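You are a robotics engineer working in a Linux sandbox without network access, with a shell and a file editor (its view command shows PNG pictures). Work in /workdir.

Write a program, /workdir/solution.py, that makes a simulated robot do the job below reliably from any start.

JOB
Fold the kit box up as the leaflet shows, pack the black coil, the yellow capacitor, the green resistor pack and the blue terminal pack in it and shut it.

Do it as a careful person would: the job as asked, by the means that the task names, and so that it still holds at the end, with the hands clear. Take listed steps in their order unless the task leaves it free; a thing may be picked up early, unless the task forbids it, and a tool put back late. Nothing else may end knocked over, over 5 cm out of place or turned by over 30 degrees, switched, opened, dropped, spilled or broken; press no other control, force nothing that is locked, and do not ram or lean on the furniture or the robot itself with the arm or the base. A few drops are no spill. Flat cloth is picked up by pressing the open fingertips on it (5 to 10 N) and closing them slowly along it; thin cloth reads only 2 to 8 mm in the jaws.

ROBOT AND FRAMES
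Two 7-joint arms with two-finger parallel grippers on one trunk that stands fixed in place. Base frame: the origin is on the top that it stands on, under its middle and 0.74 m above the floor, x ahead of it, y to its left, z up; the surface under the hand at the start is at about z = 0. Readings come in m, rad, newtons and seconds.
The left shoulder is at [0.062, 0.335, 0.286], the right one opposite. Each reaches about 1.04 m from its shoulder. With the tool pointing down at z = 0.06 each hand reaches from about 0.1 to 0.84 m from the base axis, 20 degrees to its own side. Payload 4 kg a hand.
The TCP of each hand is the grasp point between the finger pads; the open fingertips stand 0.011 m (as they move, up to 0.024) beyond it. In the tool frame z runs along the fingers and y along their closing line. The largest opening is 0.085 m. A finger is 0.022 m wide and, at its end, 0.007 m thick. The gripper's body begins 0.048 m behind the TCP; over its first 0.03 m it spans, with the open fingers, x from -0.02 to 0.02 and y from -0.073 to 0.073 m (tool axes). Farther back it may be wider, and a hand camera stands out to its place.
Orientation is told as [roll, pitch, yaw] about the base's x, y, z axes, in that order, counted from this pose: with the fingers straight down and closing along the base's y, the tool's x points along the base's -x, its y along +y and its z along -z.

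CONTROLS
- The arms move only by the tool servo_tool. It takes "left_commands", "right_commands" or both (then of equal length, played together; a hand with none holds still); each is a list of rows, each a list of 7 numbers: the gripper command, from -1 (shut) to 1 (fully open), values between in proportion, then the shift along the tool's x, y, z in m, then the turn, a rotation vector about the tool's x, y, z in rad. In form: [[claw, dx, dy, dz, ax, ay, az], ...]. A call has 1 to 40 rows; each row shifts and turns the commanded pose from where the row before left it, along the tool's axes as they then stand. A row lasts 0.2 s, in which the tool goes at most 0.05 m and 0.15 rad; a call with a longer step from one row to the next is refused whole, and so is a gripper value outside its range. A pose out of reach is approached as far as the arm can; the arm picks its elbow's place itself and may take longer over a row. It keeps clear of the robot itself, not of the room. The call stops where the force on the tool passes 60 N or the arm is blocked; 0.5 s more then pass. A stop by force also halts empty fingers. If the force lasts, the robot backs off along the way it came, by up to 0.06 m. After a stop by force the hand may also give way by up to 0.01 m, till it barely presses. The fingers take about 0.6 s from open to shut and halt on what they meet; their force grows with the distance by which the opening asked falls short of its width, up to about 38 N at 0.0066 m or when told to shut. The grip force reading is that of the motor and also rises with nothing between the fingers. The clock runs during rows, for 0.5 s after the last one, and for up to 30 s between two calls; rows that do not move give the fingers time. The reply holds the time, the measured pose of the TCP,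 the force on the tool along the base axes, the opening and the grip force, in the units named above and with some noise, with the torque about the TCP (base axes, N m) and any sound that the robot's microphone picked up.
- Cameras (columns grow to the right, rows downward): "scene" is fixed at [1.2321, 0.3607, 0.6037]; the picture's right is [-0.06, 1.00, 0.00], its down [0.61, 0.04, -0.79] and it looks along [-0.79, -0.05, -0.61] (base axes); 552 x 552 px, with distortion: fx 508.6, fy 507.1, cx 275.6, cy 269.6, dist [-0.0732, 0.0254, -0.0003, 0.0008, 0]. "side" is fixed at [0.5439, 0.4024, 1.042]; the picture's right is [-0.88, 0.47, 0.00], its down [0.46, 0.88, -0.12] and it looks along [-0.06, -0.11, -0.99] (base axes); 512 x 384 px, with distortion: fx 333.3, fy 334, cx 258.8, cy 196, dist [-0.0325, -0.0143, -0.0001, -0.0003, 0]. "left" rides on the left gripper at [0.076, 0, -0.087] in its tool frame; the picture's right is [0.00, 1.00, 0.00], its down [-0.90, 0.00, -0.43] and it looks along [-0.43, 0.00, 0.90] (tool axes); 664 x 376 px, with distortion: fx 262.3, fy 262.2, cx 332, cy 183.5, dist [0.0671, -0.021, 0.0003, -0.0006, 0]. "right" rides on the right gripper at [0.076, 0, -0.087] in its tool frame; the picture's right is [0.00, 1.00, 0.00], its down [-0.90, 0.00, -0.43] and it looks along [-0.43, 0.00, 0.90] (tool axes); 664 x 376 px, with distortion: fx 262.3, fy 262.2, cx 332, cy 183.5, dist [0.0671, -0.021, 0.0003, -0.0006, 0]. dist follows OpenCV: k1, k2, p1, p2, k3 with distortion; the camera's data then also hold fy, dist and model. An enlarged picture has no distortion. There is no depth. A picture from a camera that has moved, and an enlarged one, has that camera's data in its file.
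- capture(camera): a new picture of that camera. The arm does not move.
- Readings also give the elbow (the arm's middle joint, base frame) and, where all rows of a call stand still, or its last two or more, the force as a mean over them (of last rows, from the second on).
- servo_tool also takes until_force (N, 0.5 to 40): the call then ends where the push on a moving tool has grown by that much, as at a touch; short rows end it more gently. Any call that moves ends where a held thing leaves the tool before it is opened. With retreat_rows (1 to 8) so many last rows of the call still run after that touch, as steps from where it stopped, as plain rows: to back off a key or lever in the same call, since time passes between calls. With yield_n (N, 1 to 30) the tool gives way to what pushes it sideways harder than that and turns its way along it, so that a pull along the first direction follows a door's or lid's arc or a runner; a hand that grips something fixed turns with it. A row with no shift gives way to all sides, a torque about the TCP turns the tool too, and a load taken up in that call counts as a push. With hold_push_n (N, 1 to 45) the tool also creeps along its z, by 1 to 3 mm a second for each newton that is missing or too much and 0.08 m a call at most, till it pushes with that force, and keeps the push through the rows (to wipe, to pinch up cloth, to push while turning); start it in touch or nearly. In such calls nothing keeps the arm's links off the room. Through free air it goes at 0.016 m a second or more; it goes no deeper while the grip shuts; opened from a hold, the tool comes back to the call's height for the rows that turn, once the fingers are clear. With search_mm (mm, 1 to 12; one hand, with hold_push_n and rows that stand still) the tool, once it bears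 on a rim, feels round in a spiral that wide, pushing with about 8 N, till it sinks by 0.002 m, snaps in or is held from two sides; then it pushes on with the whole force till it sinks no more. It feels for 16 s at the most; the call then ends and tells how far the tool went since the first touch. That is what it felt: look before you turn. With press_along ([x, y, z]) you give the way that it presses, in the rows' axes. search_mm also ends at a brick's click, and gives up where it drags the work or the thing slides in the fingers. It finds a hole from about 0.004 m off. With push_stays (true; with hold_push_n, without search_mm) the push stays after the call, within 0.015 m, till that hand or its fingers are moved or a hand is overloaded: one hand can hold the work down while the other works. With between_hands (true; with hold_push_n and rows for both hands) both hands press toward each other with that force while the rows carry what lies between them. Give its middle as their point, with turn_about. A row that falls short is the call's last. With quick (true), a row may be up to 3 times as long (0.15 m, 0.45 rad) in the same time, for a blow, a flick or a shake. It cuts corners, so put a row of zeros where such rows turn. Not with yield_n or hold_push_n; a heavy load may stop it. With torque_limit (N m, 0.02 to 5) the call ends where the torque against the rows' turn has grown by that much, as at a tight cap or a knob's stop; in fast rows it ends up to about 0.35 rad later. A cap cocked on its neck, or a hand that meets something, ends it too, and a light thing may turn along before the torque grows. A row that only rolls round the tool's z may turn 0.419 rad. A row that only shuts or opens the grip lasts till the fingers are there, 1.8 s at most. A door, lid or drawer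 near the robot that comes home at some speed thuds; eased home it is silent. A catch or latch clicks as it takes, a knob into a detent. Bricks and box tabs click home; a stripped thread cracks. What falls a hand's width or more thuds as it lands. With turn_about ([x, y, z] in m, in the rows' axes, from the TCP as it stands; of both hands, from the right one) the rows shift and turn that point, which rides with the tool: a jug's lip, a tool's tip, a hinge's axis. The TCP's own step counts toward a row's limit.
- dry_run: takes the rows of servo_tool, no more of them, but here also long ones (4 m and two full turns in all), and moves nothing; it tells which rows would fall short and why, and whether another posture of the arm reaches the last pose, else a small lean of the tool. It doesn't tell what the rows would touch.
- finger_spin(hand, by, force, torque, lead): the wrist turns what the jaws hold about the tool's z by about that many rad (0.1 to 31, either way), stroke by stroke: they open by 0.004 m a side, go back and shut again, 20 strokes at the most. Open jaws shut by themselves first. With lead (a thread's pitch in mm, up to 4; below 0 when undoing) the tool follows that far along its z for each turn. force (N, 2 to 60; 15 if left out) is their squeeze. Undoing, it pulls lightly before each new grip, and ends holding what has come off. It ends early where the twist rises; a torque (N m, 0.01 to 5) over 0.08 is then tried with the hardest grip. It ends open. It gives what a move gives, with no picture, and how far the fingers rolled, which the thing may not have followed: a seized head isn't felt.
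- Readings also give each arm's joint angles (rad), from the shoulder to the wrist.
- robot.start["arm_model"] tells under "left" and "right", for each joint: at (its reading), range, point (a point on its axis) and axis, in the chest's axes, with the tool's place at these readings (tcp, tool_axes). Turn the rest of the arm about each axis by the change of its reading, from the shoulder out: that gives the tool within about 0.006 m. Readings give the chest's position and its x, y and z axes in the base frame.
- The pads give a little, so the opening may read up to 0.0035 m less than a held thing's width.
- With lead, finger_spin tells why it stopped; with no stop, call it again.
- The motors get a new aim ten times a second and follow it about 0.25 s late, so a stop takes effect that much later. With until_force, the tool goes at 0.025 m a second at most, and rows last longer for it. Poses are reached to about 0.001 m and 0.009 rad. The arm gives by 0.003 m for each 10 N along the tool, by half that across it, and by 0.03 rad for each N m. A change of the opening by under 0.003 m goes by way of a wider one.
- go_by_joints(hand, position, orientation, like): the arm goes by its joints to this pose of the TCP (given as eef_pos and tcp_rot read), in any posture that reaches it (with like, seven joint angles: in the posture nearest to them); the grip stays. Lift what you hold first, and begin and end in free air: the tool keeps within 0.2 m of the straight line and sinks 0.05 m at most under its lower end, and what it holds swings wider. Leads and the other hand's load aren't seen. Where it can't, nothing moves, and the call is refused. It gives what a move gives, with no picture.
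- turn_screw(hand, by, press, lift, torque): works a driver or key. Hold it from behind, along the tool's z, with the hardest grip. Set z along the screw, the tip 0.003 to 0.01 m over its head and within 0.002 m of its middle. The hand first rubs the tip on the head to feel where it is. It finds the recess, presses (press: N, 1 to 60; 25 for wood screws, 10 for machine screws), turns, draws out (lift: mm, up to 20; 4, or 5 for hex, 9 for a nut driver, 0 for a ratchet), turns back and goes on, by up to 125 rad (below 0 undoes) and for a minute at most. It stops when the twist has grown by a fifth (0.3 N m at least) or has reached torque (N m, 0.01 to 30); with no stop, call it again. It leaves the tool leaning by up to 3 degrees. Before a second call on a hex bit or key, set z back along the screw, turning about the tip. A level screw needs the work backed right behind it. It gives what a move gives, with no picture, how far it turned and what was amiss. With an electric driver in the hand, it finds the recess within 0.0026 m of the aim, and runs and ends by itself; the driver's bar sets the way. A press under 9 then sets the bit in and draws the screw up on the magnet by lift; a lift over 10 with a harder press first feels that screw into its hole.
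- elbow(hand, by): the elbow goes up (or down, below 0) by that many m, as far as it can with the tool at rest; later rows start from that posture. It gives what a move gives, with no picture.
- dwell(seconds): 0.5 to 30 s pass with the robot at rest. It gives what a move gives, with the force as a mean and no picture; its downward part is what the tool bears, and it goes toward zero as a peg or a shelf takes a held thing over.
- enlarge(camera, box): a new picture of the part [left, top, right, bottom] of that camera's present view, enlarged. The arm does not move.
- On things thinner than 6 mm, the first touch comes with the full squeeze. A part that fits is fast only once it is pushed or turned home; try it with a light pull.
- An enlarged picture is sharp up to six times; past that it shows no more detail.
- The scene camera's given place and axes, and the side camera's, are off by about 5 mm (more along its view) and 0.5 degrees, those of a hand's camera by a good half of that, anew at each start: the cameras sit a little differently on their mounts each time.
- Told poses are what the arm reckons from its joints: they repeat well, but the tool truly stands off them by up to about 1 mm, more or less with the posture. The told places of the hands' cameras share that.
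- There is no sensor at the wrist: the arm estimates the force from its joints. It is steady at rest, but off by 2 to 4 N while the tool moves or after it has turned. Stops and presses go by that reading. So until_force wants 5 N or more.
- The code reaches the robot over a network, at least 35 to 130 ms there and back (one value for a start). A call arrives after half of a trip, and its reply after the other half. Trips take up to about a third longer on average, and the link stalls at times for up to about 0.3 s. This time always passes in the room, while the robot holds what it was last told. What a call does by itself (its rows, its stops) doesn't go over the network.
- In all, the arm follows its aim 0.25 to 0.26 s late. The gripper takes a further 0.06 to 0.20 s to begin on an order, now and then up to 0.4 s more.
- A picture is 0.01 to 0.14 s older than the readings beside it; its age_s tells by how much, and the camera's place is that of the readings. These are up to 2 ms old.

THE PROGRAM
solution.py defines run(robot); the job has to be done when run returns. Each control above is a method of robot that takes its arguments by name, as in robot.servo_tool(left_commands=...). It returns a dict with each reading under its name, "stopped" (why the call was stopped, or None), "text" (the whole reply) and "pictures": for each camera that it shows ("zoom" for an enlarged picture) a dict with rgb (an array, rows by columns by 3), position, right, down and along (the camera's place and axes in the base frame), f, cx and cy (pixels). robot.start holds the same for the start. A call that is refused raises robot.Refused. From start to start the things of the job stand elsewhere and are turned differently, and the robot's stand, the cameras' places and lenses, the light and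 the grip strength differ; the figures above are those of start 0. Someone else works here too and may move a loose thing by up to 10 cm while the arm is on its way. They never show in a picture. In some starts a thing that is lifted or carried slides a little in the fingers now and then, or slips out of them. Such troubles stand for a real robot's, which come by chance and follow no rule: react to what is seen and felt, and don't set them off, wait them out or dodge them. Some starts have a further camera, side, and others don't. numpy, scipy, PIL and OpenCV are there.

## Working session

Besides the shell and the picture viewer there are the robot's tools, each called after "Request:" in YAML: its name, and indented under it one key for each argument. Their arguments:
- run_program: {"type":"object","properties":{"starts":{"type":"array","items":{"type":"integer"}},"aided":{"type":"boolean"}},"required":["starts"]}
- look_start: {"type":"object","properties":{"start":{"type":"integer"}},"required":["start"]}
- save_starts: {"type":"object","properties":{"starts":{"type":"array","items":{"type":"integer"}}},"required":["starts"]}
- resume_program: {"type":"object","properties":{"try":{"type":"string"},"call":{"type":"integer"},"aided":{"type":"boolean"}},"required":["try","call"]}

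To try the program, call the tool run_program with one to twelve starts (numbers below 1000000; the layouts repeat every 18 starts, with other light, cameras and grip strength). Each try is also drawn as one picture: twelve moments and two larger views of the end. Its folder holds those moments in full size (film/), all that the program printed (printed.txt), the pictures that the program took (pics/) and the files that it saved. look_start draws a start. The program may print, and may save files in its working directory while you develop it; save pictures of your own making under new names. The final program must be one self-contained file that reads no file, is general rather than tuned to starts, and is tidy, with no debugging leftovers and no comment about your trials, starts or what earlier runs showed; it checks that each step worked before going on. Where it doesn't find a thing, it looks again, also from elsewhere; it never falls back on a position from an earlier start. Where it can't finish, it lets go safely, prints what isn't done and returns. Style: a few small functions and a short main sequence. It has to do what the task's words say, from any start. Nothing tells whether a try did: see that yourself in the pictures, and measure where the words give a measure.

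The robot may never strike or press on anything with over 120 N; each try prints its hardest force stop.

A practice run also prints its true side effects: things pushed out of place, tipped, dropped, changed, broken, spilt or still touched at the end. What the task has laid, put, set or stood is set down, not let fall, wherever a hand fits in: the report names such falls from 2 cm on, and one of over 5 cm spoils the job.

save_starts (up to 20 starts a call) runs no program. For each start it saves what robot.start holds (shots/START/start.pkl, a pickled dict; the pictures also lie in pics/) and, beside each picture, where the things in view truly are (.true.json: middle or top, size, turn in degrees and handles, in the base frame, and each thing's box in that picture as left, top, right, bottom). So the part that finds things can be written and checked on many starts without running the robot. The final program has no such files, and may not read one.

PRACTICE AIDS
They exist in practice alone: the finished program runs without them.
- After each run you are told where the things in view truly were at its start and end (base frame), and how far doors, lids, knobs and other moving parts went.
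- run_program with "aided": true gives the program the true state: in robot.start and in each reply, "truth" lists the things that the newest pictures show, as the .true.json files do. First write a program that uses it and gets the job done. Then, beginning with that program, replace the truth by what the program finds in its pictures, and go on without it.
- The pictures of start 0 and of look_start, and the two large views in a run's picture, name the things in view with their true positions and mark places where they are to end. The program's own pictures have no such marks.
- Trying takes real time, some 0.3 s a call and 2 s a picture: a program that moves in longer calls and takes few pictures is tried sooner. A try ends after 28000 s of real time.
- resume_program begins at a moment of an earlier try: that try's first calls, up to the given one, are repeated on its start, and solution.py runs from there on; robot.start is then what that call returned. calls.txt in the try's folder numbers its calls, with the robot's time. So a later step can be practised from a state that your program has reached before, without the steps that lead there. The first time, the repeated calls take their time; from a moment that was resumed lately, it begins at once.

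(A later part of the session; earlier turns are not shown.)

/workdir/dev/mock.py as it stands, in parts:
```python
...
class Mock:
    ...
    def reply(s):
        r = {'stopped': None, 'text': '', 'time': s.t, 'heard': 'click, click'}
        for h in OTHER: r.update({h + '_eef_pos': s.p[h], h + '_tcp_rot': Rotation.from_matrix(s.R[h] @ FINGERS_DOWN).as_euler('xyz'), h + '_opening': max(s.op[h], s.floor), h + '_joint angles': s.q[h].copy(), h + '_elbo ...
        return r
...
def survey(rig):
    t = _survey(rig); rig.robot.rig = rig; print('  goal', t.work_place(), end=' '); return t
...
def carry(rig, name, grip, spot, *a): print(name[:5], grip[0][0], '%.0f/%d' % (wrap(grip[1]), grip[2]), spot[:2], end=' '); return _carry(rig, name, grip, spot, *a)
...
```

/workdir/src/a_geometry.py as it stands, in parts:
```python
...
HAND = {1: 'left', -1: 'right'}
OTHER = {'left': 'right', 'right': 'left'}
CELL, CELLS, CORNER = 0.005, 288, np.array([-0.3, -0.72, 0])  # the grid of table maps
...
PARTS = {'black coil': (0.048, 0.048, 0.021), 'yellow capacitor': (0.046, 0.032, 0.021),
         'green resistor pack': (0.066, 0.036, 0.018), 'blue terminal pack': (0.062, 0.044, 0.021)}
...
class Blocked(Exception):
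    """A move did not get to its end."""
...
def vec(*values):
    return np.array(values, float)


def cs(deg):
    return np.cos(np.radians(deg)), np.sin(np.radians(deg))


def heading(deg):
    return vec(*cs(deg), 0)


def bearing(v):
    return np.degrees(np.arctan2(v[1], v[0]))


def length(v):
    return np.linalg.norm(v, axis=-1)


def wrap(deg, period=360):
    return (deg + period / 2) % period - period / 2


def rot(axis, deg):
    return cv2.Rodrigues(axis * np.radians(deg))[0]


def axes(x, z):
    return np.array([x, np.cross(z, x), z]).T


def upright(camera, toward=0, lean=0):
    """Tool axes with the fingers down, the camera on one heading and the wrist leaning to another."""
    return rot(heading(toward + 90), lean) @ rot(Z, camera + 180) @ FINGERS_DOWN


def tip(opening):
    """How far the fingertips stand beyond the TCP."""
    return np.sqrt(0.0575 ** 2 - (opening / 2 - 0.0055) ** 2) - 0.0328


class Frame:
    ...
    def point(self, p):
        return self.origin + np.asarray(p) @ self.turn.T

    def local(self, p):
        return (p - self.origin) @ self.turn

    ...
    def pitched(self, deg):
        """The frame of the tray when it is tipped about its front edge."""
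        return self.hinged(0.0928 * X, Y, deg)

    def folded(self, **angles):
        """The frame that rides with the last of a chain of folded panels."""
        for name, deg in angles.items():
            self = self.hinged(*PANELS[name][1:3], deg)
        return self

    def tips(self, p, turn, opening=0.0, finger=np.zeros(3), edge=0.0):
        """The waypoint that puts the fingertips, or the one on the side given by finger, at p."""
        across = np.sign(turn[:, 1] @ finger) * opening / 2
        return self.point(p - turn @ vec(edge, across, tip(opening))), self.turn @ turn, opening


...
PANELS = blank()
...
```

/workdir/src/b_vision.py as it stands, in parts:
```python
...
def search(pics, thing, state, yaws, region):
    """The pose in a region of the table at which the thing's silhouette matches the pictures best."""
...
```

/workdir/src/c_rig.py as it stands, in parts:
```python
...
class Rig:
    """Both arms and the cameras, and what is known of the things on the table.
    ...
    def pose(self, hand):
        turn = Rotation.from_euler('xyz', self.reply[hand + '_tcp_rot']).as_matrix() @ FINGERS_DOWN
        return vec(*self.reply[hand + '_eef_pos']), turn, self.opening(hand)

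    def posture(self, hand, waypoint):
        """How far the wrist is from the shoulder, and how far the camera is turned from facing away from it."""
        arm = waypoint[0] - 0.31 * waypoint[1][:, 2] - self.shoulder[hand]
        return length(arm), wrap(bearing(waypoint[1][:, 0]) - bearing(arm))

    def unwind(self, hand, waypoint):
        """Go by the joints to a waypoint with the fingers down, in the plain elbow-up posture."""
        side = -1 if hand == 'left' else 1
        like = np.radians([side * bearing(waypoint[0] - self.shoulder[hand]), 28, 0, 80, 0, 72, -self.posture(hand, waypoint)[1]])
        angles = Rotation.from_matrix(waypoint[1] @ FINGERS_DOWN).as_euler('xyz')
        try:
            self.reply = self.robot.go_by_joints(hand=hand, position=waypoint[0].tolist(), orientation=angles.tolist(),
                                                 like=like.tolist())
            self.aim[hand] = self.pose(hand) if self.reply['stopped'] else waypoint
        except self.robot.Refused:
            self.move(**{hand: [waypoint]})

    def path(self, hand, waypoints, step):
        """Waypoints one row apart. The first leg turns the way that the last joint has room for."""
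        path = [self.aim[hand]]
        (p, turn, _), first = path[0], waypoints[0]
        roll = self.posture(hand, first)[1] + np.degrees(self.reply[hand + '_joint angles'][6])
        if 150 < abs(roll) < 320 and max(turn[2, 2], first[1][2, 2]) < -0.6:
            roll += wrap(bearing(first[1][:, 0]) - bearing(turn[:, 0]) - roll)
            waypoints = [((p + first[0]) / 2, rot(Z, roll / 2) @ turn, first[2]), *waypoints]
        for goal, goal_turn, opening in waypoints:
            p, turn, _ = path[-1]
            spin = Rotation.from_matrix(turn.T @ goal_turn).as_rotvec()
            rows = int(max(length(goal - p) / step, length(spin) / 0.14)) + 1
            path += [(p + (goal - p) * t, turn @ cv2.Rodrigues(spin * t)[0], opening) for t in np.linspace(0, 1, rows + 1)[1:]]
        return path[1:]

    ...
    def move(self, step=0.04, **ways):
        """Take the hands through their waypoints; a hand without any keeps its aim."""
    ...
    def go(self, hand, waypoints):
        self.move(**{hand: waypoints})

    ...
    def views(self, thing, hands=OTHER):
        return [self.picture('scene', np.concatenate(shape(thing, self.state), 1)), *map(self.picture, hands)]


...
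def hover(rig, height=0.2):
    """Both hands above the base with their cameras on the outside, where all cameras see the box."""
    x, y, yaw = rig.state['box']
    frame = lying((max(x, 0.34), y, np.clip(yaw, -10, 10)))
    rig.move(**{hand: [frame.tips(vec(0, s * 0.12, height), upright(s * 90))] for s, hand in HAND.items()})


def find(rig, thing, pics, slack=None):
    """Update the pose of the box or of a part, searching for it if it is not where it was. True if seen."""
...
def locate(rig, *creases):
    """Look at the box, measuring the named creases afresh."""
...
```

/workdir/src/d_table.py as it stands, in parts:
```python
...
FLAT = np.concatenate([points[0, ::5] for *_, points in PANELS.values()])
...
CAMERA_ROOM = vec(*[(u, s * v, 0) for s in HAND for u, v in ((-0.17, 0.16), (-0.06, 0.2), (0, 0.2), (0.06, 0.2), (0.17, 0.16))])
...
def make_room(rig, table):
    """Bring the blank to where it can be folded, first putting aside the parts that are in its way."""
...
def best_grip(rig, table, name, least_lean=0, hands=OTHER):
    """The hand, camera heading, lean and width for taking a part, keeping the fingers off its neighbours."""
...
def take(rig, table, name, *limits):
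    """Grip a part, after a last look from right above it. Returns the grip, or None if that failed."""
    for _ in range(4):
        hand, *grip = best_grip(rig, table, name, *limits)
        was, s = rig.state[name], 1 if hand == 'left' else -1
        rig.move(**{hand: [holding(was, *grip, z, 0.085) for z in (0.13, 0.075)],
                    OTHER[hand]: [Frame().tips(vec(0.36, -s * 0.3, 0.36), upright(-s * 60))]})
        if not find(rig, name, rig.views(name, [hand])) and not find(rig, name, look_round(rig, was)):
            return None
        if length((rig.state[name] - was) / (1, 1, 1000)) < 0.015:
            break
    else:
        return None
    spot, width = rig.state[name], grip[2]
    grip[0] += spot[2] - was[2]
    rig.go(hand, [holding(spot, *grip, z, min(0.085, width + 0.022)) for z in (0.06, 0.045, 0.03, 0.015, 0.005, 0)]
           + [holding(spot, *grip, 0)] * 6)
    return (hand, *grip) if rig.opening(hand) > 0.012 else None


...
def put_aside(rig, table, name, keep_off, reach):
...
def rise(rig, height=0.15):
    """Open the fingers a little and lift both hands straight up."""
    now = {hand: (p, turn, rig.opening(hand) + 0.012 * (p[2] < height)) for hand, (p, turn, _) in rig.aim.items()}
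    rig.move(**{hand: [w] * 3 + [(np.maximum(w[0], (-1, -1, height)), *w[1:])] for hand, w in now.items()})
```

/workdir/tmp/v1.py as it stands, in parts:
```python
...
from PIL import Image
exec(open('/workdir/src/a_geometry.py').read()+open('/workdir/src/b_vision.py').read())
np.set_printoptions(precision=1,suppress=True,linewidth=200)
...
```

```bash
cd /workdir/src && python3 - <<'E'
s=open('a_geometry.py').read()
s=s.replace("OTHER = {","SIDE = {'left': 1, 'right': -1}\nOTHER = {")
open('a_geometry.py','w').write(s)
s=open('c_rig.py').read()
s=s.replace("""        side = -1 if hand == 'left' else 1
        like = np.radians([side * bearing(waypoint[0] - self.shoulder[hand]), 28, 0, 80, 0, 72, -self.posture(hand, waypoint)[1]])
""","""        first, last = -SIDE[hand] * vec(bearing(waypoint[0] - self.shoulder[hand]), self.posture(hand, waypoint)[1])
        like = np.radians([first, 28, 0, 80, 0, 72, last])
""").replace("+ np.degrees(self.reply[hand + '_joint angles'][6])","+ SIDE[hand] * np.degrees(self.reply[hand + '_joint angles'][6])")
open('c_rig.py','w').write(s)
s=open('d_table.py').read()
s=s.replace("1 if hand == 'left' else -1","SIDE[hand]")
open('d_table.py','w').write(s)
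E
cat > e_fold.py <<'E'
# ---------------------------------------------------------------- folding the tray
# Card springs back by about half, so every crease is first bent well past where it is to stand.

def pin(box, s, heights, opening=0.05):
    """Open fingertips over one half of the base; heights below zero press it on the table."""
    return [box.tips(vec(0, s * 0.045, z), upright(s * 90, s * 90, 13), opening, edge=0.008) for z in heights]


def pinned(rig, s, work, start):
    """One hand holds the base down while the one on side s, setting out from start, does the work."""
    rig.move(**{HAND[-s]: pin(rig.box, -s, (0.08, 0.04, 0.012, 0.007, 0.005, 0.002, -0.004, -0.011)), HAND[s]: [start]})
    held = rig.box
    locate(rig)
    if length(rig.box.origin - held.origin) > 0.012:
        raise Blocked('the box has moved')
    work(rig, s)
    rig.go(HAND[-s], pin(held, -s, (0, 0.01, 0.08), 0.06))


def nail(box, outward, along=0.0, lean=0):
    """Shut fingers with their narrow side to the box: a waypoint for (distance from the middle, height)."""
    return lambda out, z: box.tips(out * heading(outward) + along * heading(outward + 90) + z * Z,
                                   upright(outward, outward, lean), edge=-0.011)


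def arc(at, crease, radius, angles):
    return [at(crease + radius * cs(a)[0], 0.0003 + radius * cs(a)[1]) for a in angles]


def hook(rig, hand, outward, along, crease, edge):
    """Press on the cut edge of a flat panel and lever it up, so that the fingers can then get under it."""
    at = nail(rig.box, outward, along)
    rig.go(hand, [at(edge + 0.008, z) for z in (0.085, 0.05, 0.012, 0.003, 0, -0.0005)]
           + [at(edge + d, -0.0005) for d in (0.004, -0.001, -0.006, -0.006)])
    felt = rig.box.local(Frame(*rig.pose(hand)[:2]).point(vec(-0.011, 0, tip(0)))) @ heading(outward) - edge
    rig.state['box'] = rig.state['box'] + np.clip(felt, -0.003, 0.003) * heading(rig.state['box'][2] + outward)
    at, radius = nail(rig.box, outward, along), edge - crease - 0.009
    rig.go(hand, arc(at, crease, radius, (-1, -1, 3, 8, 14, 21, 28, 36, 44, 52, 60)) + arc(at, crease, radius + 0.012, [58])
           + [at(edge + 0.006, 0.055), at(edge + 0.008, 0.02), at(edge + 0.008, 0.003)])


def bend_side(rig, s):
    hook(rig, HAND[s], s * 90, 0, 0.0864, 0.1378)
    at = nail(rig.box, s * 90)
    rig.go(HAND[s], arc(at, 0.0864, 0.046, [4]) + arc(at, 0.0864, 0.04, range(15, 136, 15))
           + arc(at, 0.0864, 0.042, (148, 158, 160, 160, 160, 160, 140, 120, 100, 80)) + [at(0.098, 0.08)])
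    rig.state[HAND[s] + '_side'] = 80


def raise_side(rig, s):
    pinned(rig, s, bend_side, nail(rig.box, s * 90)(0.146, 0.12))


def bend_ears(rig, s):
    def at(end, deg, z=0.019):
        c, n = cs(deg)
        off = 0.0015 + 0.008 * abs(n) + 0.011 * abs(c)
        return rig.box.tips(vec(end * (0.088 + 0.038 * c + off * n), s * (0.0905 - 0.038 * n + off * c), z), upright(s * 90))

    for end, name in ((-1, '_back_ear'), (1, '_front_ear')):
        sweep = (-45, -30, *range(0, 141, 20), 155, 165, 168, 168, 168, 168, 150, 120, 95, 70)
        rig.go(HAND[s], [at(end, -45, 0.085), at(end, -45, 0.075), *[at(end, a) for a in sweep], at(end, 65, 0.085)])
        rig.state[HAND[s] + name] = 84


def turn_ears_in(rig, s):
    pinned(rig, s, bend_ears, rig.box.tips(vec(-0.1, s * 0.125, 0.12), upright(s * 90)))


def on_side_wall(box, z, opening, v=0.0864):
    return box.tips(vec(-0.03, -v, z), upright(0), opening)


def raise_front(rig):
    """The right hand holds its side wall upright. The left nudges the other side wall in, raises the
    front wall against the ears and rolls the inner wall over them, and stays on it."""
    box, nudge = rig.box, nail(rig.box, 90, -0.04)
    rig.move(right=[on_side_wall(box, *w) for w in [(0.07, 0.04, 0.096), (0.025, 0.04, 0.096), (0.025, 0.02),
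                                                    *[(0.025, 0)] * 6, (0.019, 0), (0.014, 0)]], left=[nudge(0.115, 0.08)])
    rig.go('left', [nudge(v, 0.035) for v in (0.115, 0.1, 0.088, 0.088, 0.11)] + [nudge(0.11, 0.085), nail(box, 0)(0.2, 0.13)])
    rig.state['right_side'] = 90
    locate(rig)
    hook(rig, 'left', 0, -0.015, 0.146, 0.198)
    at = nail(rig.box, 0, 0.04, 10)
    rig.go('left', [at(0.21, 0.008), at(0.203, 0.006), at(0.196, 0.006)]
           + arc(lambda u, z: at(u, z - 0.011), 0.0893, 0.104, (12, 17, 24, 32, 42, 54, 66, 78, 90, 100, 100, 100)))
    rig.go('left', [at(u / 1000, z / 1000) for u, z in ((80, 80), (87, 72), (85, 72), (79, 72), (71, 69), (66, 64), (63, 58),
                                                        (63, 58), (62, 52), (62, 52), (61, 47), (61, 47), (60, 43), (60, 43))])


def lock_front(rig):
    """The right hand takes over astride the front wall, pinches the inner wall home and presses its tabs in."""
    box, at = rig.box, nail(rig.box, 0, 0.04, 10)

    def astride(*ways):
        return [box.tips(vec(u, -52, z) / 1000, rot(Y, tilt) @ upright(-90, -90, lean), opening / 1000, X)
                for u, z, opening, tilt, lean in ways]

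    def over(*ways):
        return [box.tips(vec(u, -52, z) / 1000, upright(-90), opening / 1000) for u, z, opening, rows in ways for _ in range(rows)]

    rig.go('right', [on_side_wall(box, 0.024, 0), *[on_side_wall(box, 0.025, 0.042)] * 3, on_side_wall(box, 0.085, 0.042, 0.09)]
           + [box.tips(vec(0, -0.1, 0.09), upright(-90, -90, 20), 0.042)]
           + astride((98, 75, 42, 10, 20), *[(97, 60, 42, 10, 20)] * 3, *[(96, 46, 42, 10, 20)] * 2))
    rig.go('left', [at(0.066, 0.06), at(0.07, 0.075), nail(box, 0, 0.11, 10)(0.075, 0.1)])
    rig.go('right', astride((97, 42, 42, 10, 14), (99, 37, 40, 6, 8), (99, 31, 36, 2, 2), (98, 26, 34, 0, 0), (97, 22, 32, 0, 0),
                            (96, 17, 31, 0, 0), (95, 12, 30, 0, 0), (95, 6, 29, 0, 0)))
    rig.go('right', over((83, 6, 20, 2), (86, 6, 12, 2), (88, 6, 0, 4)))
    rig.go('right', over((88, 7, 30, 3), (88, 66, 30, 1), (87, 66, 0, 3), (87, 55, 0, 1), (86, 46, 0, 1), (84, 37, 0, 2)))
    rig.go('right', over((87, 55, 0, 1), (88, 80, 0, 1)))
    rig.state.update(dict.fromkeys(('front', 'top', 'inner', 'left_side', 'right_side', 'left_front_ear', 'right_front_ear'), 90))


def make_front(rig):
    raise_front(rig)
    lock_front(rig)


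# ---------------------------------------------------------------- the back wall, wings and flap

def on_front_wall(box, z=0.022, opening=0.0):
    return box.tips(vec(0.088, -0.02, z), upright(-90, -90, 25), opening)


def tip_tray(rig):
    """The right hand tips the tray forward by its front wall, which lifts the lid off the table."""
    box = rig.box
    rig.move(right=[on_front_wall(box, z, 0.04) for z in (0.07, 0.07, 0.022)] + [on_front_wall(box)] * 5,
             left=[box.tips(vec(-0.05, 0.2, 0.2), upright(0, 90, 30), 0.06)])
    rig.move(right=[on_front_wall(box.pitched(a)) for a in (4, 9, 15, 21, 24)],
             left=[box.pitched(24).tips(vec(-0.21, 0.18, -0.005), axes(X, -Y), 0.06)])
    rig.state['pitch'] = 24
    locate(rig, 'pitch')


def crease_back(rig):
    """Gripping the lid through its wing, bend the lid's crease a little and stand the back wall up."""
    tray = rig.box.pitched(rig.state['pitch'])

    def at(back, lid, v=0.06, opening=0.0):
        return tray.folded(back=back, lid=lid).tips(vec(-0.21, v, 0.0015), axes(X, -Y), opening)

    rig.go('left', [at(-2, -2, 0.063, 0.06)] + [at(-2, -2)] * 5)
    for bends in (((0, 15), (0, 30), (0, 45)), ((12, 40), (24, 35), (36, 30), (48, 27), (60, 25), (70, 25), (80, 25), (88, 25), (94, 20))):
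        rig.go('left', [at(*bend) for bend in bends])
    rig.go('left', [at(80, 20), at(66, 18), at(52, 16), *[at(41, 15)] * 2, *[at(41, 15, 0.06, 0.05)] * 4, at(41, 15, 0.16, 0.05)])
    rig.state.update(back=41, lid=15)


def crease_wings_and_flap(rig):
    lid = rig.box.pitched(rig.state['pitch']).folded(back=rig.state['back'], lid=rig.state['lid'])

    def wing(s, deg, u=-0.272, opening=0.002):
        return lid.folded(**{HAND[s] + '_wing': deg}).tips(vec(u, s * 0.112, 0.0015), axes(s * Y, X), opening)

    def flap(deg, v=0.054, opening=0.002):
        return lid.folded(flap=deg).tips(vec(-0.347, v, 0.0015), rot(Z, 15) @ axes(X, -Y), opening)

    rig.go('left', [lid.tips(vec(-0.3, 0.16, 0), axes(X, -Y), 0.05)])
    for s in (-1, 1):
        rig.go('left', [lid.tips(vec(-0.39, 0.06, 0), axes(Z, X), 0.06), wing(s, 0, -0.38, 0.06), wing(s, 0, opening=0.06)] + [wing(s, 0)] * 5)
        rig.go('left', [wing(s, a) for a in (*range(15, 91, 15), 100, 110, 110, 95, 80, 65, 50)]
               + [wing(s, 50, opening=0.025)] * 4 + [wing(s, 50, -0.38, 0.025)])
    rig.go('left', [flap(0, 0.145, 0.06), flap(0, opening=0.06)] + [flap(0)] * 5)
    rig.go('left', [flap(a) for a in (15, 30, 45, 60, 75, 92, 92, 92, 75, 58, 42)] + [flap(42, opening=0.025)] * 4 + [flap(42, 0.15, 0.025)])
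    rig.state.update(left_wing=50, right_wing=50, flap=42)


def set_tray_down(rig):
    box = rig.box
    rig.move(right=[on_front_wall(box.pitched(a)) for a in (18, 12, 6, 2, 0, 0)] + [on_front_wall(box, z, 0.04) for z in (0.022,) * 4 + (0.1,)],
             left=[box.tips(vec(0.05, 0.2, 0.27), upright(0))])
    rig.state.update(pitch=0, back=32)


def crease_lid(rig):
    tip_tray(rig)
    crease_back(rig)
    locate(rig, 'back')
    crease_wings_and_flap(rig)
    locate(rig, 'left_wing', 'right_wing', 'flap')
    set_tray_down(rig)


# ---------------------------------------------------------------- packing and shutting

def inside(rig, name):
    return abs(rig.box.local(rig.state[name])[:2]).max() < 0.08


def pack(rig, table, name):
    """Put a part in its own corner of the tray, by way of a nearer spot if it lies far off."""
    corner = 135 + 90 * list(PARTS).index(name)
    hand, _, lean, _ = best_grip(rig, table, name)
    if lean > 15:
        return put_aside(rig, table, name, rig.box.point(np.r_[FLAT[FLAT[:, 0] < 0.13], CAMERA_ROOM[CAMERA_ROOM[:, 0] < 0.1]]), 0.68)
    grip = take(rig, table, name)
    if grip:
        spot = rig.box.point(0.048 * heading(corner) + 0.003 * Z)
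        carry(rig, name, grip, spot, rig.state['box'][2] + wrap(corner, 180))
    rise(rig)


def on_wing(box, s, back, lid, out=0.0, off=0.0):
    """Fingers astride a wing's crease: one rests on the lid, the other folds the wing in."""
    turn = rot(X, s * 30) @ rot(Y, np.clip(170 - back - lid, 0, 45)) @ axes(-X, Z)
    return box.folded(back=back, lid=lid).tips(vec(-0.275, s * (0.035 + out), -off), turn, 0.045, -s * Y, 0.011)


def tuck_wings(rig):
    """Push the lid up from behind, then bring it down with both wings held in."""
    box = rig.box

    def behind(back, lid, up=0.0):
        panel = Frame().folded(back=back, lid=lid)
        p = panel.point(vec(-0.316, -0.025, 0)) - 0.015 * Z if back + lid < 90 else panel.point(vec(-0.301, -0.025, 0))
        return box.tips(p + up * Z, upright(0, -90, np.clip(back + lid - 60, 0, 50) / 2), edge=0.011)

    rig.move(right=[box.tips(vec(-0.15, -0.15, 0.27), upright(0)), behind(24, 11, 0.14), behind(24, 11)], left=[on_wing(box, 1, 86, 32, 0.1, 0.03)])
    rig.go('right', [behind(*w) for w in ((32, 14), (42, 17), (52, 21), (62, 25), (70, 28), (78, 30), (86, 32))])
    rig.go('left', [on_wing(box, 1, 86, 32, 0.03, off) for off in (0.03, 0)])
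    rig.go('right', [behind(74, 29)] + [on_wing(box, -1, 86, 32, 0.03, off) for off in (0.03, 0)])
    for bends in (((86, 32, 0.018), (86, 32, 0.009), (86, 32)), ((88, 39), (89, 46), (90, 53), (90, 57), (90, 61), (90, 65), (90, 70))):
        rig.move(0.01, **{hand: [on_wing(box, s, *bend) for bend in bends] for s, hand in HAND.items()})
    rig.move(**{hand: [on_wing(box, s, 90, 70, 0.014)] for s, hand in HAND.items()})


def tuck_flap(rig):
    """With one hand always on the lid, the right backs the box while the left folds the flap in and shuts the lid."""
    box = rig.box

    def backing(off=0.0, u=-0.211):
        return box.folded(back=90, lid=70).tips(vec(u, -0.02, -off), rot(Y, -10) @ axes(-Y, Z), 0.08, -X)

    def on_flap(lid, out=0.0, off=0.0, opening=0.045, tilt=30):
        return box.folded(back=90, lid=lid).tips(vec(-0.268 - out, 0, -off), rot(Y, tilt) @ axes(Y, Z), opening, X)

    rig.go('right', [on_wing(box, -1, 90, 70, 0.014, 0.045), backing(0.06, -0.195), backing(0, -0.195), backing()])
    rig.go('left', [on_wing(box, 1, 90, 70, 0.014, 0.045), on_flap(70, 0.038, 0.05), on_flap(70, 0.038)])
    rig.go('left', [on_flap(70, out) for out in (0.027, 0.018, 0.009, 0)])
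    rig.go('left', [on_flap(lid) for lid in (72, 74, 76, 78, 80, 81)])
    rig.go('left', [on_flap(81, 0.006, 0, 0.06)] * 3 + [on_flap(81, 0.008, 0, 0.075, tilt) for tilt in (30, 30, 20, 10)])
    rig.go('left', [on_flap(lid, 0.008, 0, 0.075, 5) for lid in (84, 87, 89, 91, 91)])
    rig.move(left=[on_flap(91, 0.008, 0.06, 0.075, 5)], right=[backing(0.01, -0.2), backing(0.06, -0.2)])
    rig.state.update(dict.fromkeys(PANELS, 90))


def shut(rig):
    tuck_wings(rig)
    tuck_flap(rig)


E
cat > z_main.py <<'E'
def step(rig, creases, action, *arguments):
    action(rig, *arguments)
    hover(rig)
    locate(rig, *creases)


def run(robot):
    rig = Rig(robot)
    table = survey(rig)
    make_room(rig, table)
    for s, side in HAND.items():
        step(rig, [side + '_side'], raise_side, s)
    for s, side in HAND.items():
        step(rig, [side + '_back_ear', side + '_front_ear'], turn_ears_in, s)
    step(rig, ['front', 'inner'], make_front)
    step(rig, ['back'], crease_lid)
    for name in PARTS:
        for _ in range(5):
            pack(rig, table, name)
            hover(rig)
            find(rig, name, rig.views(name))
            if inside(rig, name):
                break
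    locate(rig)
    step(rig, ['lid'], shut)
E
cd .. && python3 dev/mock.py 0 9 12 13 14 17
```

```text
0  goal [ 0.46  0.19 -8.  ] yello l 16/0 [ 0.615 -0.03 ] blue  l 56/0 [0.75 0.33] slid [ 0.46  0.19 -8.  ] black l -16/0 [0.449 0.232] yello l -33/0 [0.442 0.164] green l -21/15 [0.509 0.158] blue  l -1/0 [0.516 0.225] 
    368 s, 114 calls, 95 pics, cpu 20; crease_wings_and_flap:9 left j6 115, crease_wings_and_flap:11 left j6 114, crease_wings_and_flap:15 left j6 117, set_tray_down:2 left j6 121, tuck_flap:10 right j7 195, tuck_flap:11 right j7 193, tuck_flap:12 right j7 193, tuck_flap:13 right j7 193, tuck_flap:14 right j7 193, tuck_flap:15 right j7 193, tuck_flap:16 right j7 194, hover:4 right j7 179
9  goal [0.46 0.21 0.  ] black l -16/0 [0.735 0.33 ] yello l 52/15 [0.75 0.06] slid [0.46 0.21 0.  ] black l -1/0 [0.435 0.239] yello l -23/15 [0.435 0.171] green l 12/15 [0.503 0.172] blue  l -42/15 [0.502 0.239] 
    371 s, 114 calls, 95 pics, cpu 19; tip_tray:5 right leaflet overlap -12, crease_back:7 right leaflet overlap -12, crease_back:9 right leaflet overlap -12, crease_back:10 right leaflet overlap -12, crease_wings_and_flap:9 right leaflet overlap -12, crease_wings_and_flap:11 right leaflet overlap -12, crease_wings_and_flap:12 right leaflet overlap -12, crease_wings_and_flap:14 right leaflet overlap -12, crease_wings_and_flap:15 right leaflet overlap -12, crease_wings_and_flap:15 left j6 114, set_tray_down:2 left j6 117, tuck_flap:10 right j7 194, tuck_flap:11 right j7 191, tuck_flap:12 right j7 191, tuck_flap:13 right j7 191, tuck_flap:14 right j7 191, tuck_flap:15 right j7 191, tuck_flap:16 right j7 192, hover:4 right j7 175
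12  goal [ 0.46  0.2  -4.  ] slid [ 0.46  0.2  -4.  ] black l -16/25 [0.72 0.18] black l -14/0 [0.44  0.238] yello l 3/0 [0.44 0.17] green l -11/15 [0.508 0.17 ] blue  l -23/15 [0.508 0.238] 
    349 s, 107 calls, 88 pics, cpu 17; crease_wings_and_flap:15 left j6 114, set_tray_down:2 left j6 118, tuck_flap:10 right j7 193, tuck_flap:11 right j7 191, tuck_flap:12 right j7 191, tuck_flap:13 right j7 191, tuck_flap:14 right j7 191, tuck_flap:15 right j7 191, tuck_flap:16 right j7 192, hover:4 right j7 175
13  goal [ 0.45  0.17 -4.  ] slid [ 0.45  0.17 -4.  ] green l -42/15 [0.75  0.105] black l -2/0 [0.444 0.209] yello l 2/15 [0.44  0.142] green l -22/15 [0.508 0.137] blue  l -13/25 [0.735 0.225] blue  l -8/0 [0.512 0.205] 
    374 s, 115 calls, 94 pics, cpu 18; crease_wings_and_flap:15 left j6 114, set_tray_down:2 left j6 118, tuck_flap:10 right j7 197, tuck_flap:11 right j7 195, tuck_flap:12 right j7 195, tuck_flap:13 right j7 195, tuck_flap:14 right j7 195, tuck_flap:15 right j7 195, tuck_flap:16 right j7 196, hover:4 right j7 179
14  goal [  0.3    0.01 -36.  ] green l -53/0 [ 0.285 -0.315] slid [  0.3    0.01 -36.  ] black l -75/0 [0.309 0.066] yello l -3/15 [0.27 0.01] green l -71/0 [ 0.325 -0.029] blue  l -22/0 [0.364 0.027] 
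    372 s, 109 calls, 89 pics, cpu 17; take:5 hands overlap 31, take:15 hands overlap 9, carry:14 hands overlap 29, rise:3 hands overlap 28, hover:4 hands overlap 77, slide:9 left j4 141, slide:10 left j4 141, pinned:2 right j7 212, hook:3 right j7 181, hook:8 right j7 181, bend_side:3 right j7 181, pinned:8 right j7 199, hover:4 right j7 220, hook:3 right j4 141, bend_ears:8 right j7 202, bend_ears:8 right pole overlap -10, raise_front:4 right j7 211, lock_front:11 right j4 146, crease_wings_and_flap:15 left j6 115, set_tray_down:2 left j6 118, take:5 left pole overlap 65, take:15 left pole overlap 64, carry:9 left pole overlap 64, tuck_wings:9 right pole overlap 3, tuck_wings:10 right pole overlap -3, tuck_wings:14 right j4 147, tuck_wings:14 right j7 237, tuck_wings:15 right j4 149, tuck_wings:15 right j7 239, tuck_flap:10 right j4 148, tuck_flap:10 right j7 232, tuck_flap:10 right pole overlap -9, tuck_flap:11 right j7 231, tuck_flap:12 right j7 231, tuck_flap:13 right j7 231, tuck_flap:14 right j7 231, tuck_flap:15 right j7 231, tuck_flap:16 right j7 231
17  goal [ 0.47  0.19 -4.  ] black l -16/25 [0.855 0.315] slid [ 0.47  0.19 -4.  ] black l -2/15 [0.457 0.228] yello l 22/15 [0.446 0.162] green l -75/15 [0.512 0.15 ] blue  l -61/35 [0.69  0.075] blue  l -23/0 [0.524 0.217] 
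    382 s, 115 calls, 94 pics, cpu 18; hook:3 right leaflet overlap -6, hook:8 right leaflet overlap -10, tip_tray:5 right leaflet overlap -7, crease_back:7 right leaflet overlap -7, crease_back:9 right leaflet overlap -7, crease_back:10 right leaflet overlap -7, crease_wings_and_flap:9 left j6 118, crease_wings_and_flap:9 right leaflet overlap -7, crease_wings_and_flap:11 left j6 116, crease_wings_and_flap:11 right leaflet overlap -7, crease_wings_and_flap:12 right leaflet overlap -7, crease_wings_and_flap:14 right leaflet overlap -7, crease_wings_and_flap:15 right leaflet overlap -7, crease_wings_and_flap:15 left j6 120, set_tray_down:2 left j6 125, carry:12 left short 11, carry:12 left j5 180, carry:12 left j7 229, carry:14 left j5 186, carry:14 left j7 229, rise:3 left short 125, rise:3 left j6 131, rise:3 left j5 224, rise:3 left j7 229, hover:4 left j5 180, hover:4 left j7 634, take:5 left j5 180, take:5 left j7 258, take:15 left j5 180, take:15 left j7 179, carry:9 left j5 180, carry:9 left j7 229, tuck_wings:9 left j5 210, tuck_wings:9 left j7 463, tuck_wings:10 left j5 210, tuck_wings:10 left j7 463, tuck_wings:11 left j5 213, tuck_wings:11 left j7 469, tuck_wings:12 left j5 213, tuck_wings:12 left j7 469, tuck_wings:14 left j5 221, tuck_wings:14 left j7 483, tuck_wings:15 left j5 220, tuck_wings:15 left j7 481, tuck_flap:10 left j5 220, tuck_flap:10 left j7 481, tuck_flap:10 right j7 197, tuck_flap:11 left j5 219, tuck_flap:11 left j7 636, tuck_flap:11 right j7 195, tuck_flap:12 left j5 181, tuck_flap:12 left j7 636, tuck_flap:12 right j7 195, tuck_flap:13 left j5 182, tuck_flap:13 left j7 636, tuck_flap:13 right j7 195, tuck_flap:14 left j5 182, tuck_flap:14 left j7 636, tuck_flap:14 right j7 195, tuck_flap:14 hands overlap -8, tuck_flap:15 left j5 181, tuck_flap:15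 left j7 637, tuck_flap:15 right j7 195, tuck_flap:16 left j5 181, tuck_flap:16 left j7 636, tuck_flap:16 right j7 196, tuck_flap:16 hands overlap -4, hover:4 right j7 183
```

```bash
cd /workdir/src && cat > ../dev/ed.py <<'E'
import glob
def rep(a, b, n=1):
    hits = [(f, open(f).read()) for f in sorted(glob.glob('/workdir/src/*.py'))]; hits = [(f, s) for f, s in hits if a in s]
    assert sum(s.count(a) for f, s in hits) == n, (a[:60], [(f, s.count(a)) for f, s in hits])
    for f, s in hits: open(f, 'w').write(s.replace(a, b))
def fn(name, text):
    """replace a top-level function (or class) by name"""
    import re
    for f in glob.glob('/workdir/src/*.py'):
        s = open(f).read(); m = re.search(r'^(def|class) %s\b.*?(?=\n\n\n|\Z)' % name, s, re.S | re.M)
        if m: open(f, 'w').write((s[:m.start()] + text.strip('\n') + s[m.end():]).replace('\n' * 6, '\n' * 3)); return
    raise KeyError(name)
E
PYTHONPATH=../dev python3 - <<'E'
from ed import *
rep("rot(Y, -10) @ axes(-Y, Z), 0.08, -X)","rot(Y, -10) @ axes(Y, Z), 0.08, -X)")
rep("""    grip = take(rig, table, name)
    if grip:
        spot = rig.box.point(0.048 * heading(corner) + 0.003 * Z)
""","""    spot = rig.box.point(0.048 * heading(corner) + 0.003 * Z)
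    grip = take(rig, table, name, 0, [hand])
    if grip:
""")
rep("rot(Z, 15) @ axes(X, -Y)","rot(Z, 18) @ axes(X, -Y)")
rep("lid.tips(vec(-0.3, 0.16, 0), axes(X, -Y), 0.05)","lid.tips(vec(-0.3, 0.16, 0), rot(Z, 18) @ axes(X, -Y), 0.05)")
rep("left=[box.tips(vec(0.05, 0.2, 0.27), upright(0))])","left=[box.tips(vec(-0.05, 0.2, 0.27), upright(0))])")
E
cd ..; python3 dev/mock.py 17
```

```text
17  goal [ 0.47  0.19 -4.  ] black l -16/25 [0.855 0.315] slid [ 0.47  0.19 -4.  ] black l -2/15 [0.457 0.228] yello l 22/15 [0.445 0.162] green l -75/15 [0.512 0.15 ] blue  l -61/35 [0.69  0.075] blue  l -23/0 [0.524 0.217] 
    385 s, 115 calls, 94 pics, cpu 18; hook:3 right leaflet overlap -6, hook:8 right leaflet overlap -10, tip_tray:5 right leaflet overlap -7, crease_back:7 right leaflet overlap -7, crease_back:9 right leaflet overlap -7, crease_back:10 right leaflet overlap -7, crease_wings_and_flap:9 right leaflet overlap -7, crease_wings_and_flap:11 right leaflet overlap -7, crease_wings_and_flap:12 right leaflet overlap -7, crease_wings_and_flap:14 right leaflet overlap -7, crease_wings_and_flap:15 right leaflet overlap -7, crease_wings_and_flap:15 left j6 120, set_tray_down:2 left j6 122, carry:12 left short 11, carry:12 left j5 180, carry:12 left j7 229, carry:14 left j5 186, carry:14 left j7 229, rise:3 left short 125, rise:3 left j6 131, rise:3 left j5 224, rise:3 left j7 229, hover:4 left j5 180, hover:4 left j7 634, take:5 left j5 180, take:5 left j7 258, take:15 left j5 180, take:15 left j7 179, carry:9 left j5 180, carry:9 left j7 229, tuck_wings:9 left j5 210, tuck_wings:9 left j7 463, tuck_wings:10 left j5 210, tuck_wings:10 left j7 463, tuck_wings:11 left j5 213, tuck_wings:11 left j7 469, tuck_wings:12 left j5 213, tuck_wings:12 left j7 469, tuck_wings:14 left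 j5 221, tuck_wings:14 left j7 482, tuck_wings:15 left j5 220, tuck_wings:15 left j7 481, tuck_flap:10 left j5 220, tuck_flap:10 left j7 481, tuck_flap:11 left j5 219, tuck_flap:11 left j7 636, tuck_flap:12 left j5 181, tuck_flap:12 left j7 636, tuck_flap:13 left j5 182, tuck_flap:13 left j7 636, tuck_flap:14 left j5 182, tuck_flap:14 left j7 636, tuck_flap:14 hands overlap -8, tuck_flap:15 left j5 181, tuck_flap:15 left j7 637, tuck_flap:16 left j5 181, tuck_flap:16 left j7 636, tuck_flap:16 hands overlap -4
```

```bash
cd /workdir; ls; wc -l src/*.py dev/*.py; cat dev/mk2.sh; cat src/a_geometry.py
```

```text
__pycache__
dev
keep
pics
runs
shots
solution.py
src
start0
tmp
  156 src/a_geometry.py
  162 src/b_vision.py
  172 src/c_rig.py
  212 src/d_table.py
  252 src/e_fold.py
   25 src/z_main.py
  102 dev/base.py
   34 dev/e1.py
   21 dev/e2.py
   55 dev/e3.py
   15 dev/e4.py
   16 dev/e5.py
   18 dev/e6.py
   12 dev/ed.py
   88 dev/mock.py
    9 dev/rec.py
   66 dev/s25.py
   87 dev/s68.py
   28 dev/vis.py
   40 dev/wrap.py
   81 dev/wrap2.py
 1651 total
#!/bin/bash
# usage: [R="try call"] [FINAL=1] mk2.sh
cd /workdir/src
( cat [a-z]_*.py; if [ -z "$FINAL" ]; then if [ -n "$R" ]; then set -- $R; echo "RESUME = ('$1', $2)"; else echo "RESUME = None"; fi; cat ../dev/wrap2.py; fi ) > /workdir/solution.py; python3 -m py_compile /workdir/solution.py; date
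"""Fold the kit box as its leaflet shows, pack the four parts in it and shut it.

Lengths are in metres and angles in degrees. The box frame lies under the middle of the base:
u points to the front wall, v to the left of u and z up.
"""
import itertools
import re

import cv2
import numpy as np
from scipy import fft, ndimage
from scipy.spatial import KDTree
from scipy.spatial.transform import Rotation

X, Y, Z = np.eye(3)
FINGERS_DOWN = np.diag([-1.0, 1, -1])
HAND = {1: 'left', -1: 'right'}
SIDE = {'left': 1, 'right': -1}
OTHER = {'left': 'right', 'right': 'left'}
CELL, CELLS, CORNER = 0.005, 288, np.array([-0.3, -0.72, 0])  # the grid of table maps
GROUND = CORNER + CELL * np.moveaxis(np.mgrid[:CELLS, :CELLS, :1][..., 0], 0, -1)

PARTS = {'black coil': (0.048, 0.048, 0.021), 'yellow capacitor': (0.046, 0.032, 0.021),
         'green resistor pack': (0.066, 0.036, 0.018), 'blue terminal pack': (0.062, 0.044, 0.021)}


class Unfinished(Exception):
    """The job cannot be carried on."""


class Blocked(Exception):
    """A move did not get to its end."""


# ---------------------------------------------------------------- geometry

def vec(*values):
    return np.array(values, float)


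def cs(deg):
    return np.cos(np.radians(deg)), np.sin(np.radians(deg))


def heading(deg):
    return vec(*cs(deg), 0)


def bearing(v):
    return np.degrees(np.arctan2(v[1], v[0]))


def length(v):
    return np.linalg.norm(v, axis=-1)


def wrap(deg, period=360):
    return (deg + period / 2) % period - period / 2


def rot(axis, deg):
    return cv2.Rodrigues(axis * np.radians(deg))[0]


def axes(x, z):
    return np.array([x, np.cross(z, x), z]).T


def upright(camera, toward=0, lean=0):
    """Tool axes with the fingers down, the camera on one heading and the wrist leaning to another."""
    return rot(heading(toward + 90), lean) @ rot(Z, camera + 180) @ FINGERS_DOWN


def tip(opening):
    """How far the fingertips stand beyond the TCP."""
    return np.sqrt(0.0575 ** 2 - (opening / 2 - 0.0055) ** 2) - 0.0328


class Frame:
    def __init__(self, origin=np.zeros(3), turn=np.eye(3)):
        self.origin, self.turn = origin, turn

    def point(self, p):
        return self.origin + np.asarray(p) @ self.turn.T

    def local(self, p):
        return (p - self.origin) @ self.turn

    def hinged(self, pivot, axis, deg):
        turn = rot(axis, deg)
        return Frame(self.point(pivot - turn @ pivot), self.turn @ turn)

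    def pitched(self, deg):
        """The frame of the tray when it is tipped about its front edge."""
        return self.hinged(0.0928 * X, Y, deg)

    def folded(self, **angles):
        """The frame that rides with the last of a chain of folded panels."""
        for name, deg in angles.items():
            self = self.hinged(*PANELS[name][1:3], deg)
        return self

    def tips(self, p, turn, opening=0.0, finger=np.zeros(3), edge=0.0):
        """The waypoint that puts the fingertips, or the one on the side given by finger, at p."""
        across = np.sign(turn[:, 1] @ finger) * opening / 2
        return self.point(p - turn @ vec(edge, across, tip(opening))), self.turn @ turn, opening


def lying(pose):
    return Frame(vec(pose[0], pose[1], 0), rot(Z, pose[2]))


def rim(corners, height):
    """Points round the lower and the upper face of a prism."""
    ring = np.concatenate([np.linspace(a, b, int(length(b - a) / 0.005) + 1, endpoint=False)
                           for a, b in zip(corners, np.roll(corners, -1, 0))])
    return np.array([np.c_[ring, np.full(len(ring), z)] for z in (0, height)])


def blank():
    """The panels of the blank, drawn in mm: name -> (parent, point on the crease, its axis, rim)."""
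    across = {'base': (None, (-91.3, 86.4), (91.3, 86.4)),
              'front': ('base', (91.3, 88.2), (142.4, 88.2)),
              'top': ('front', (142.4, 85), (149.4, 85)),
              'inner': ('top', (149.4, 84), (198.5, 81)),
              'back': ('base', (-91.3, 88.2), (-142.4, 88.2)),
              'lid': ('back', (-142.4, 83), (-316, 83)),
              'flap': ('lid', (-316, 78), (-358, 67))}
    panels = {name: (parent, (half[0][0], 0), -np.sign(half[0][0]) * Y, half + [(u, -v) for u, v in half[::-1]])
              for name, (parent, *half) in across.items()}
    wing = vec((-310, 82.2), (-294, 125.5), (-198, 125.5), (-177, 120), (-160, 105), (-150, 82.2))
    for s, name in HAND.items():
        panels[name + '_wing'] = 'lid', (0, s * 82.2), s * X, wing * (1, s)
        panels[name + '_side'] = 'base', (0, s * 86.4), s * X, vec((-88, 86.4), (88, 86.4), (88, 138), (-88, 138)) * (1, s)
        for e, end in ((1, '_front'), (-1, '_back')):
            ear = vec((88.2, 89.5), (146, 89.5), (146, 126), (127, 136), (88.2, 136)) * (e, s)
            panels[name + end + '_ear'] = name + '_side', (e * 88.2, 0), -e * Y, ear
    return {name: (parent, vec(*crease, 1.5) / 1000, axis, rim(vec(*corners) / 1000, 0.003))
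            for name, (parent, crease, axis, corners) in panels.items()}


PANELS = blank()


def shape(thing, state):
    """The rims of the convex pieces of the box or of a part, in the base frame."""
    if thing in PARTS:
        long, wide, high = PARTS[thing]
        corners = np.c_[cs(np.arange(0, 360, 10))] if long == wide else vec((1, 1), (-1, 1), (-1, -1), (1, -1))
        return [lying(state[thing]).point(rim(corners * (long / 2, wide / 2), high))]
    frames = {'base': lying(state['box']).pitched(state['pitch'])}
    for name, (parent, pivot, axis, _) in list(PANELS.items())[1:]:
        frames[name] = frames[parent].hinged(pivot, axis, state[name])
    return [frame.point(PANELS[name][3]) for name, frame in frames.items()]
```

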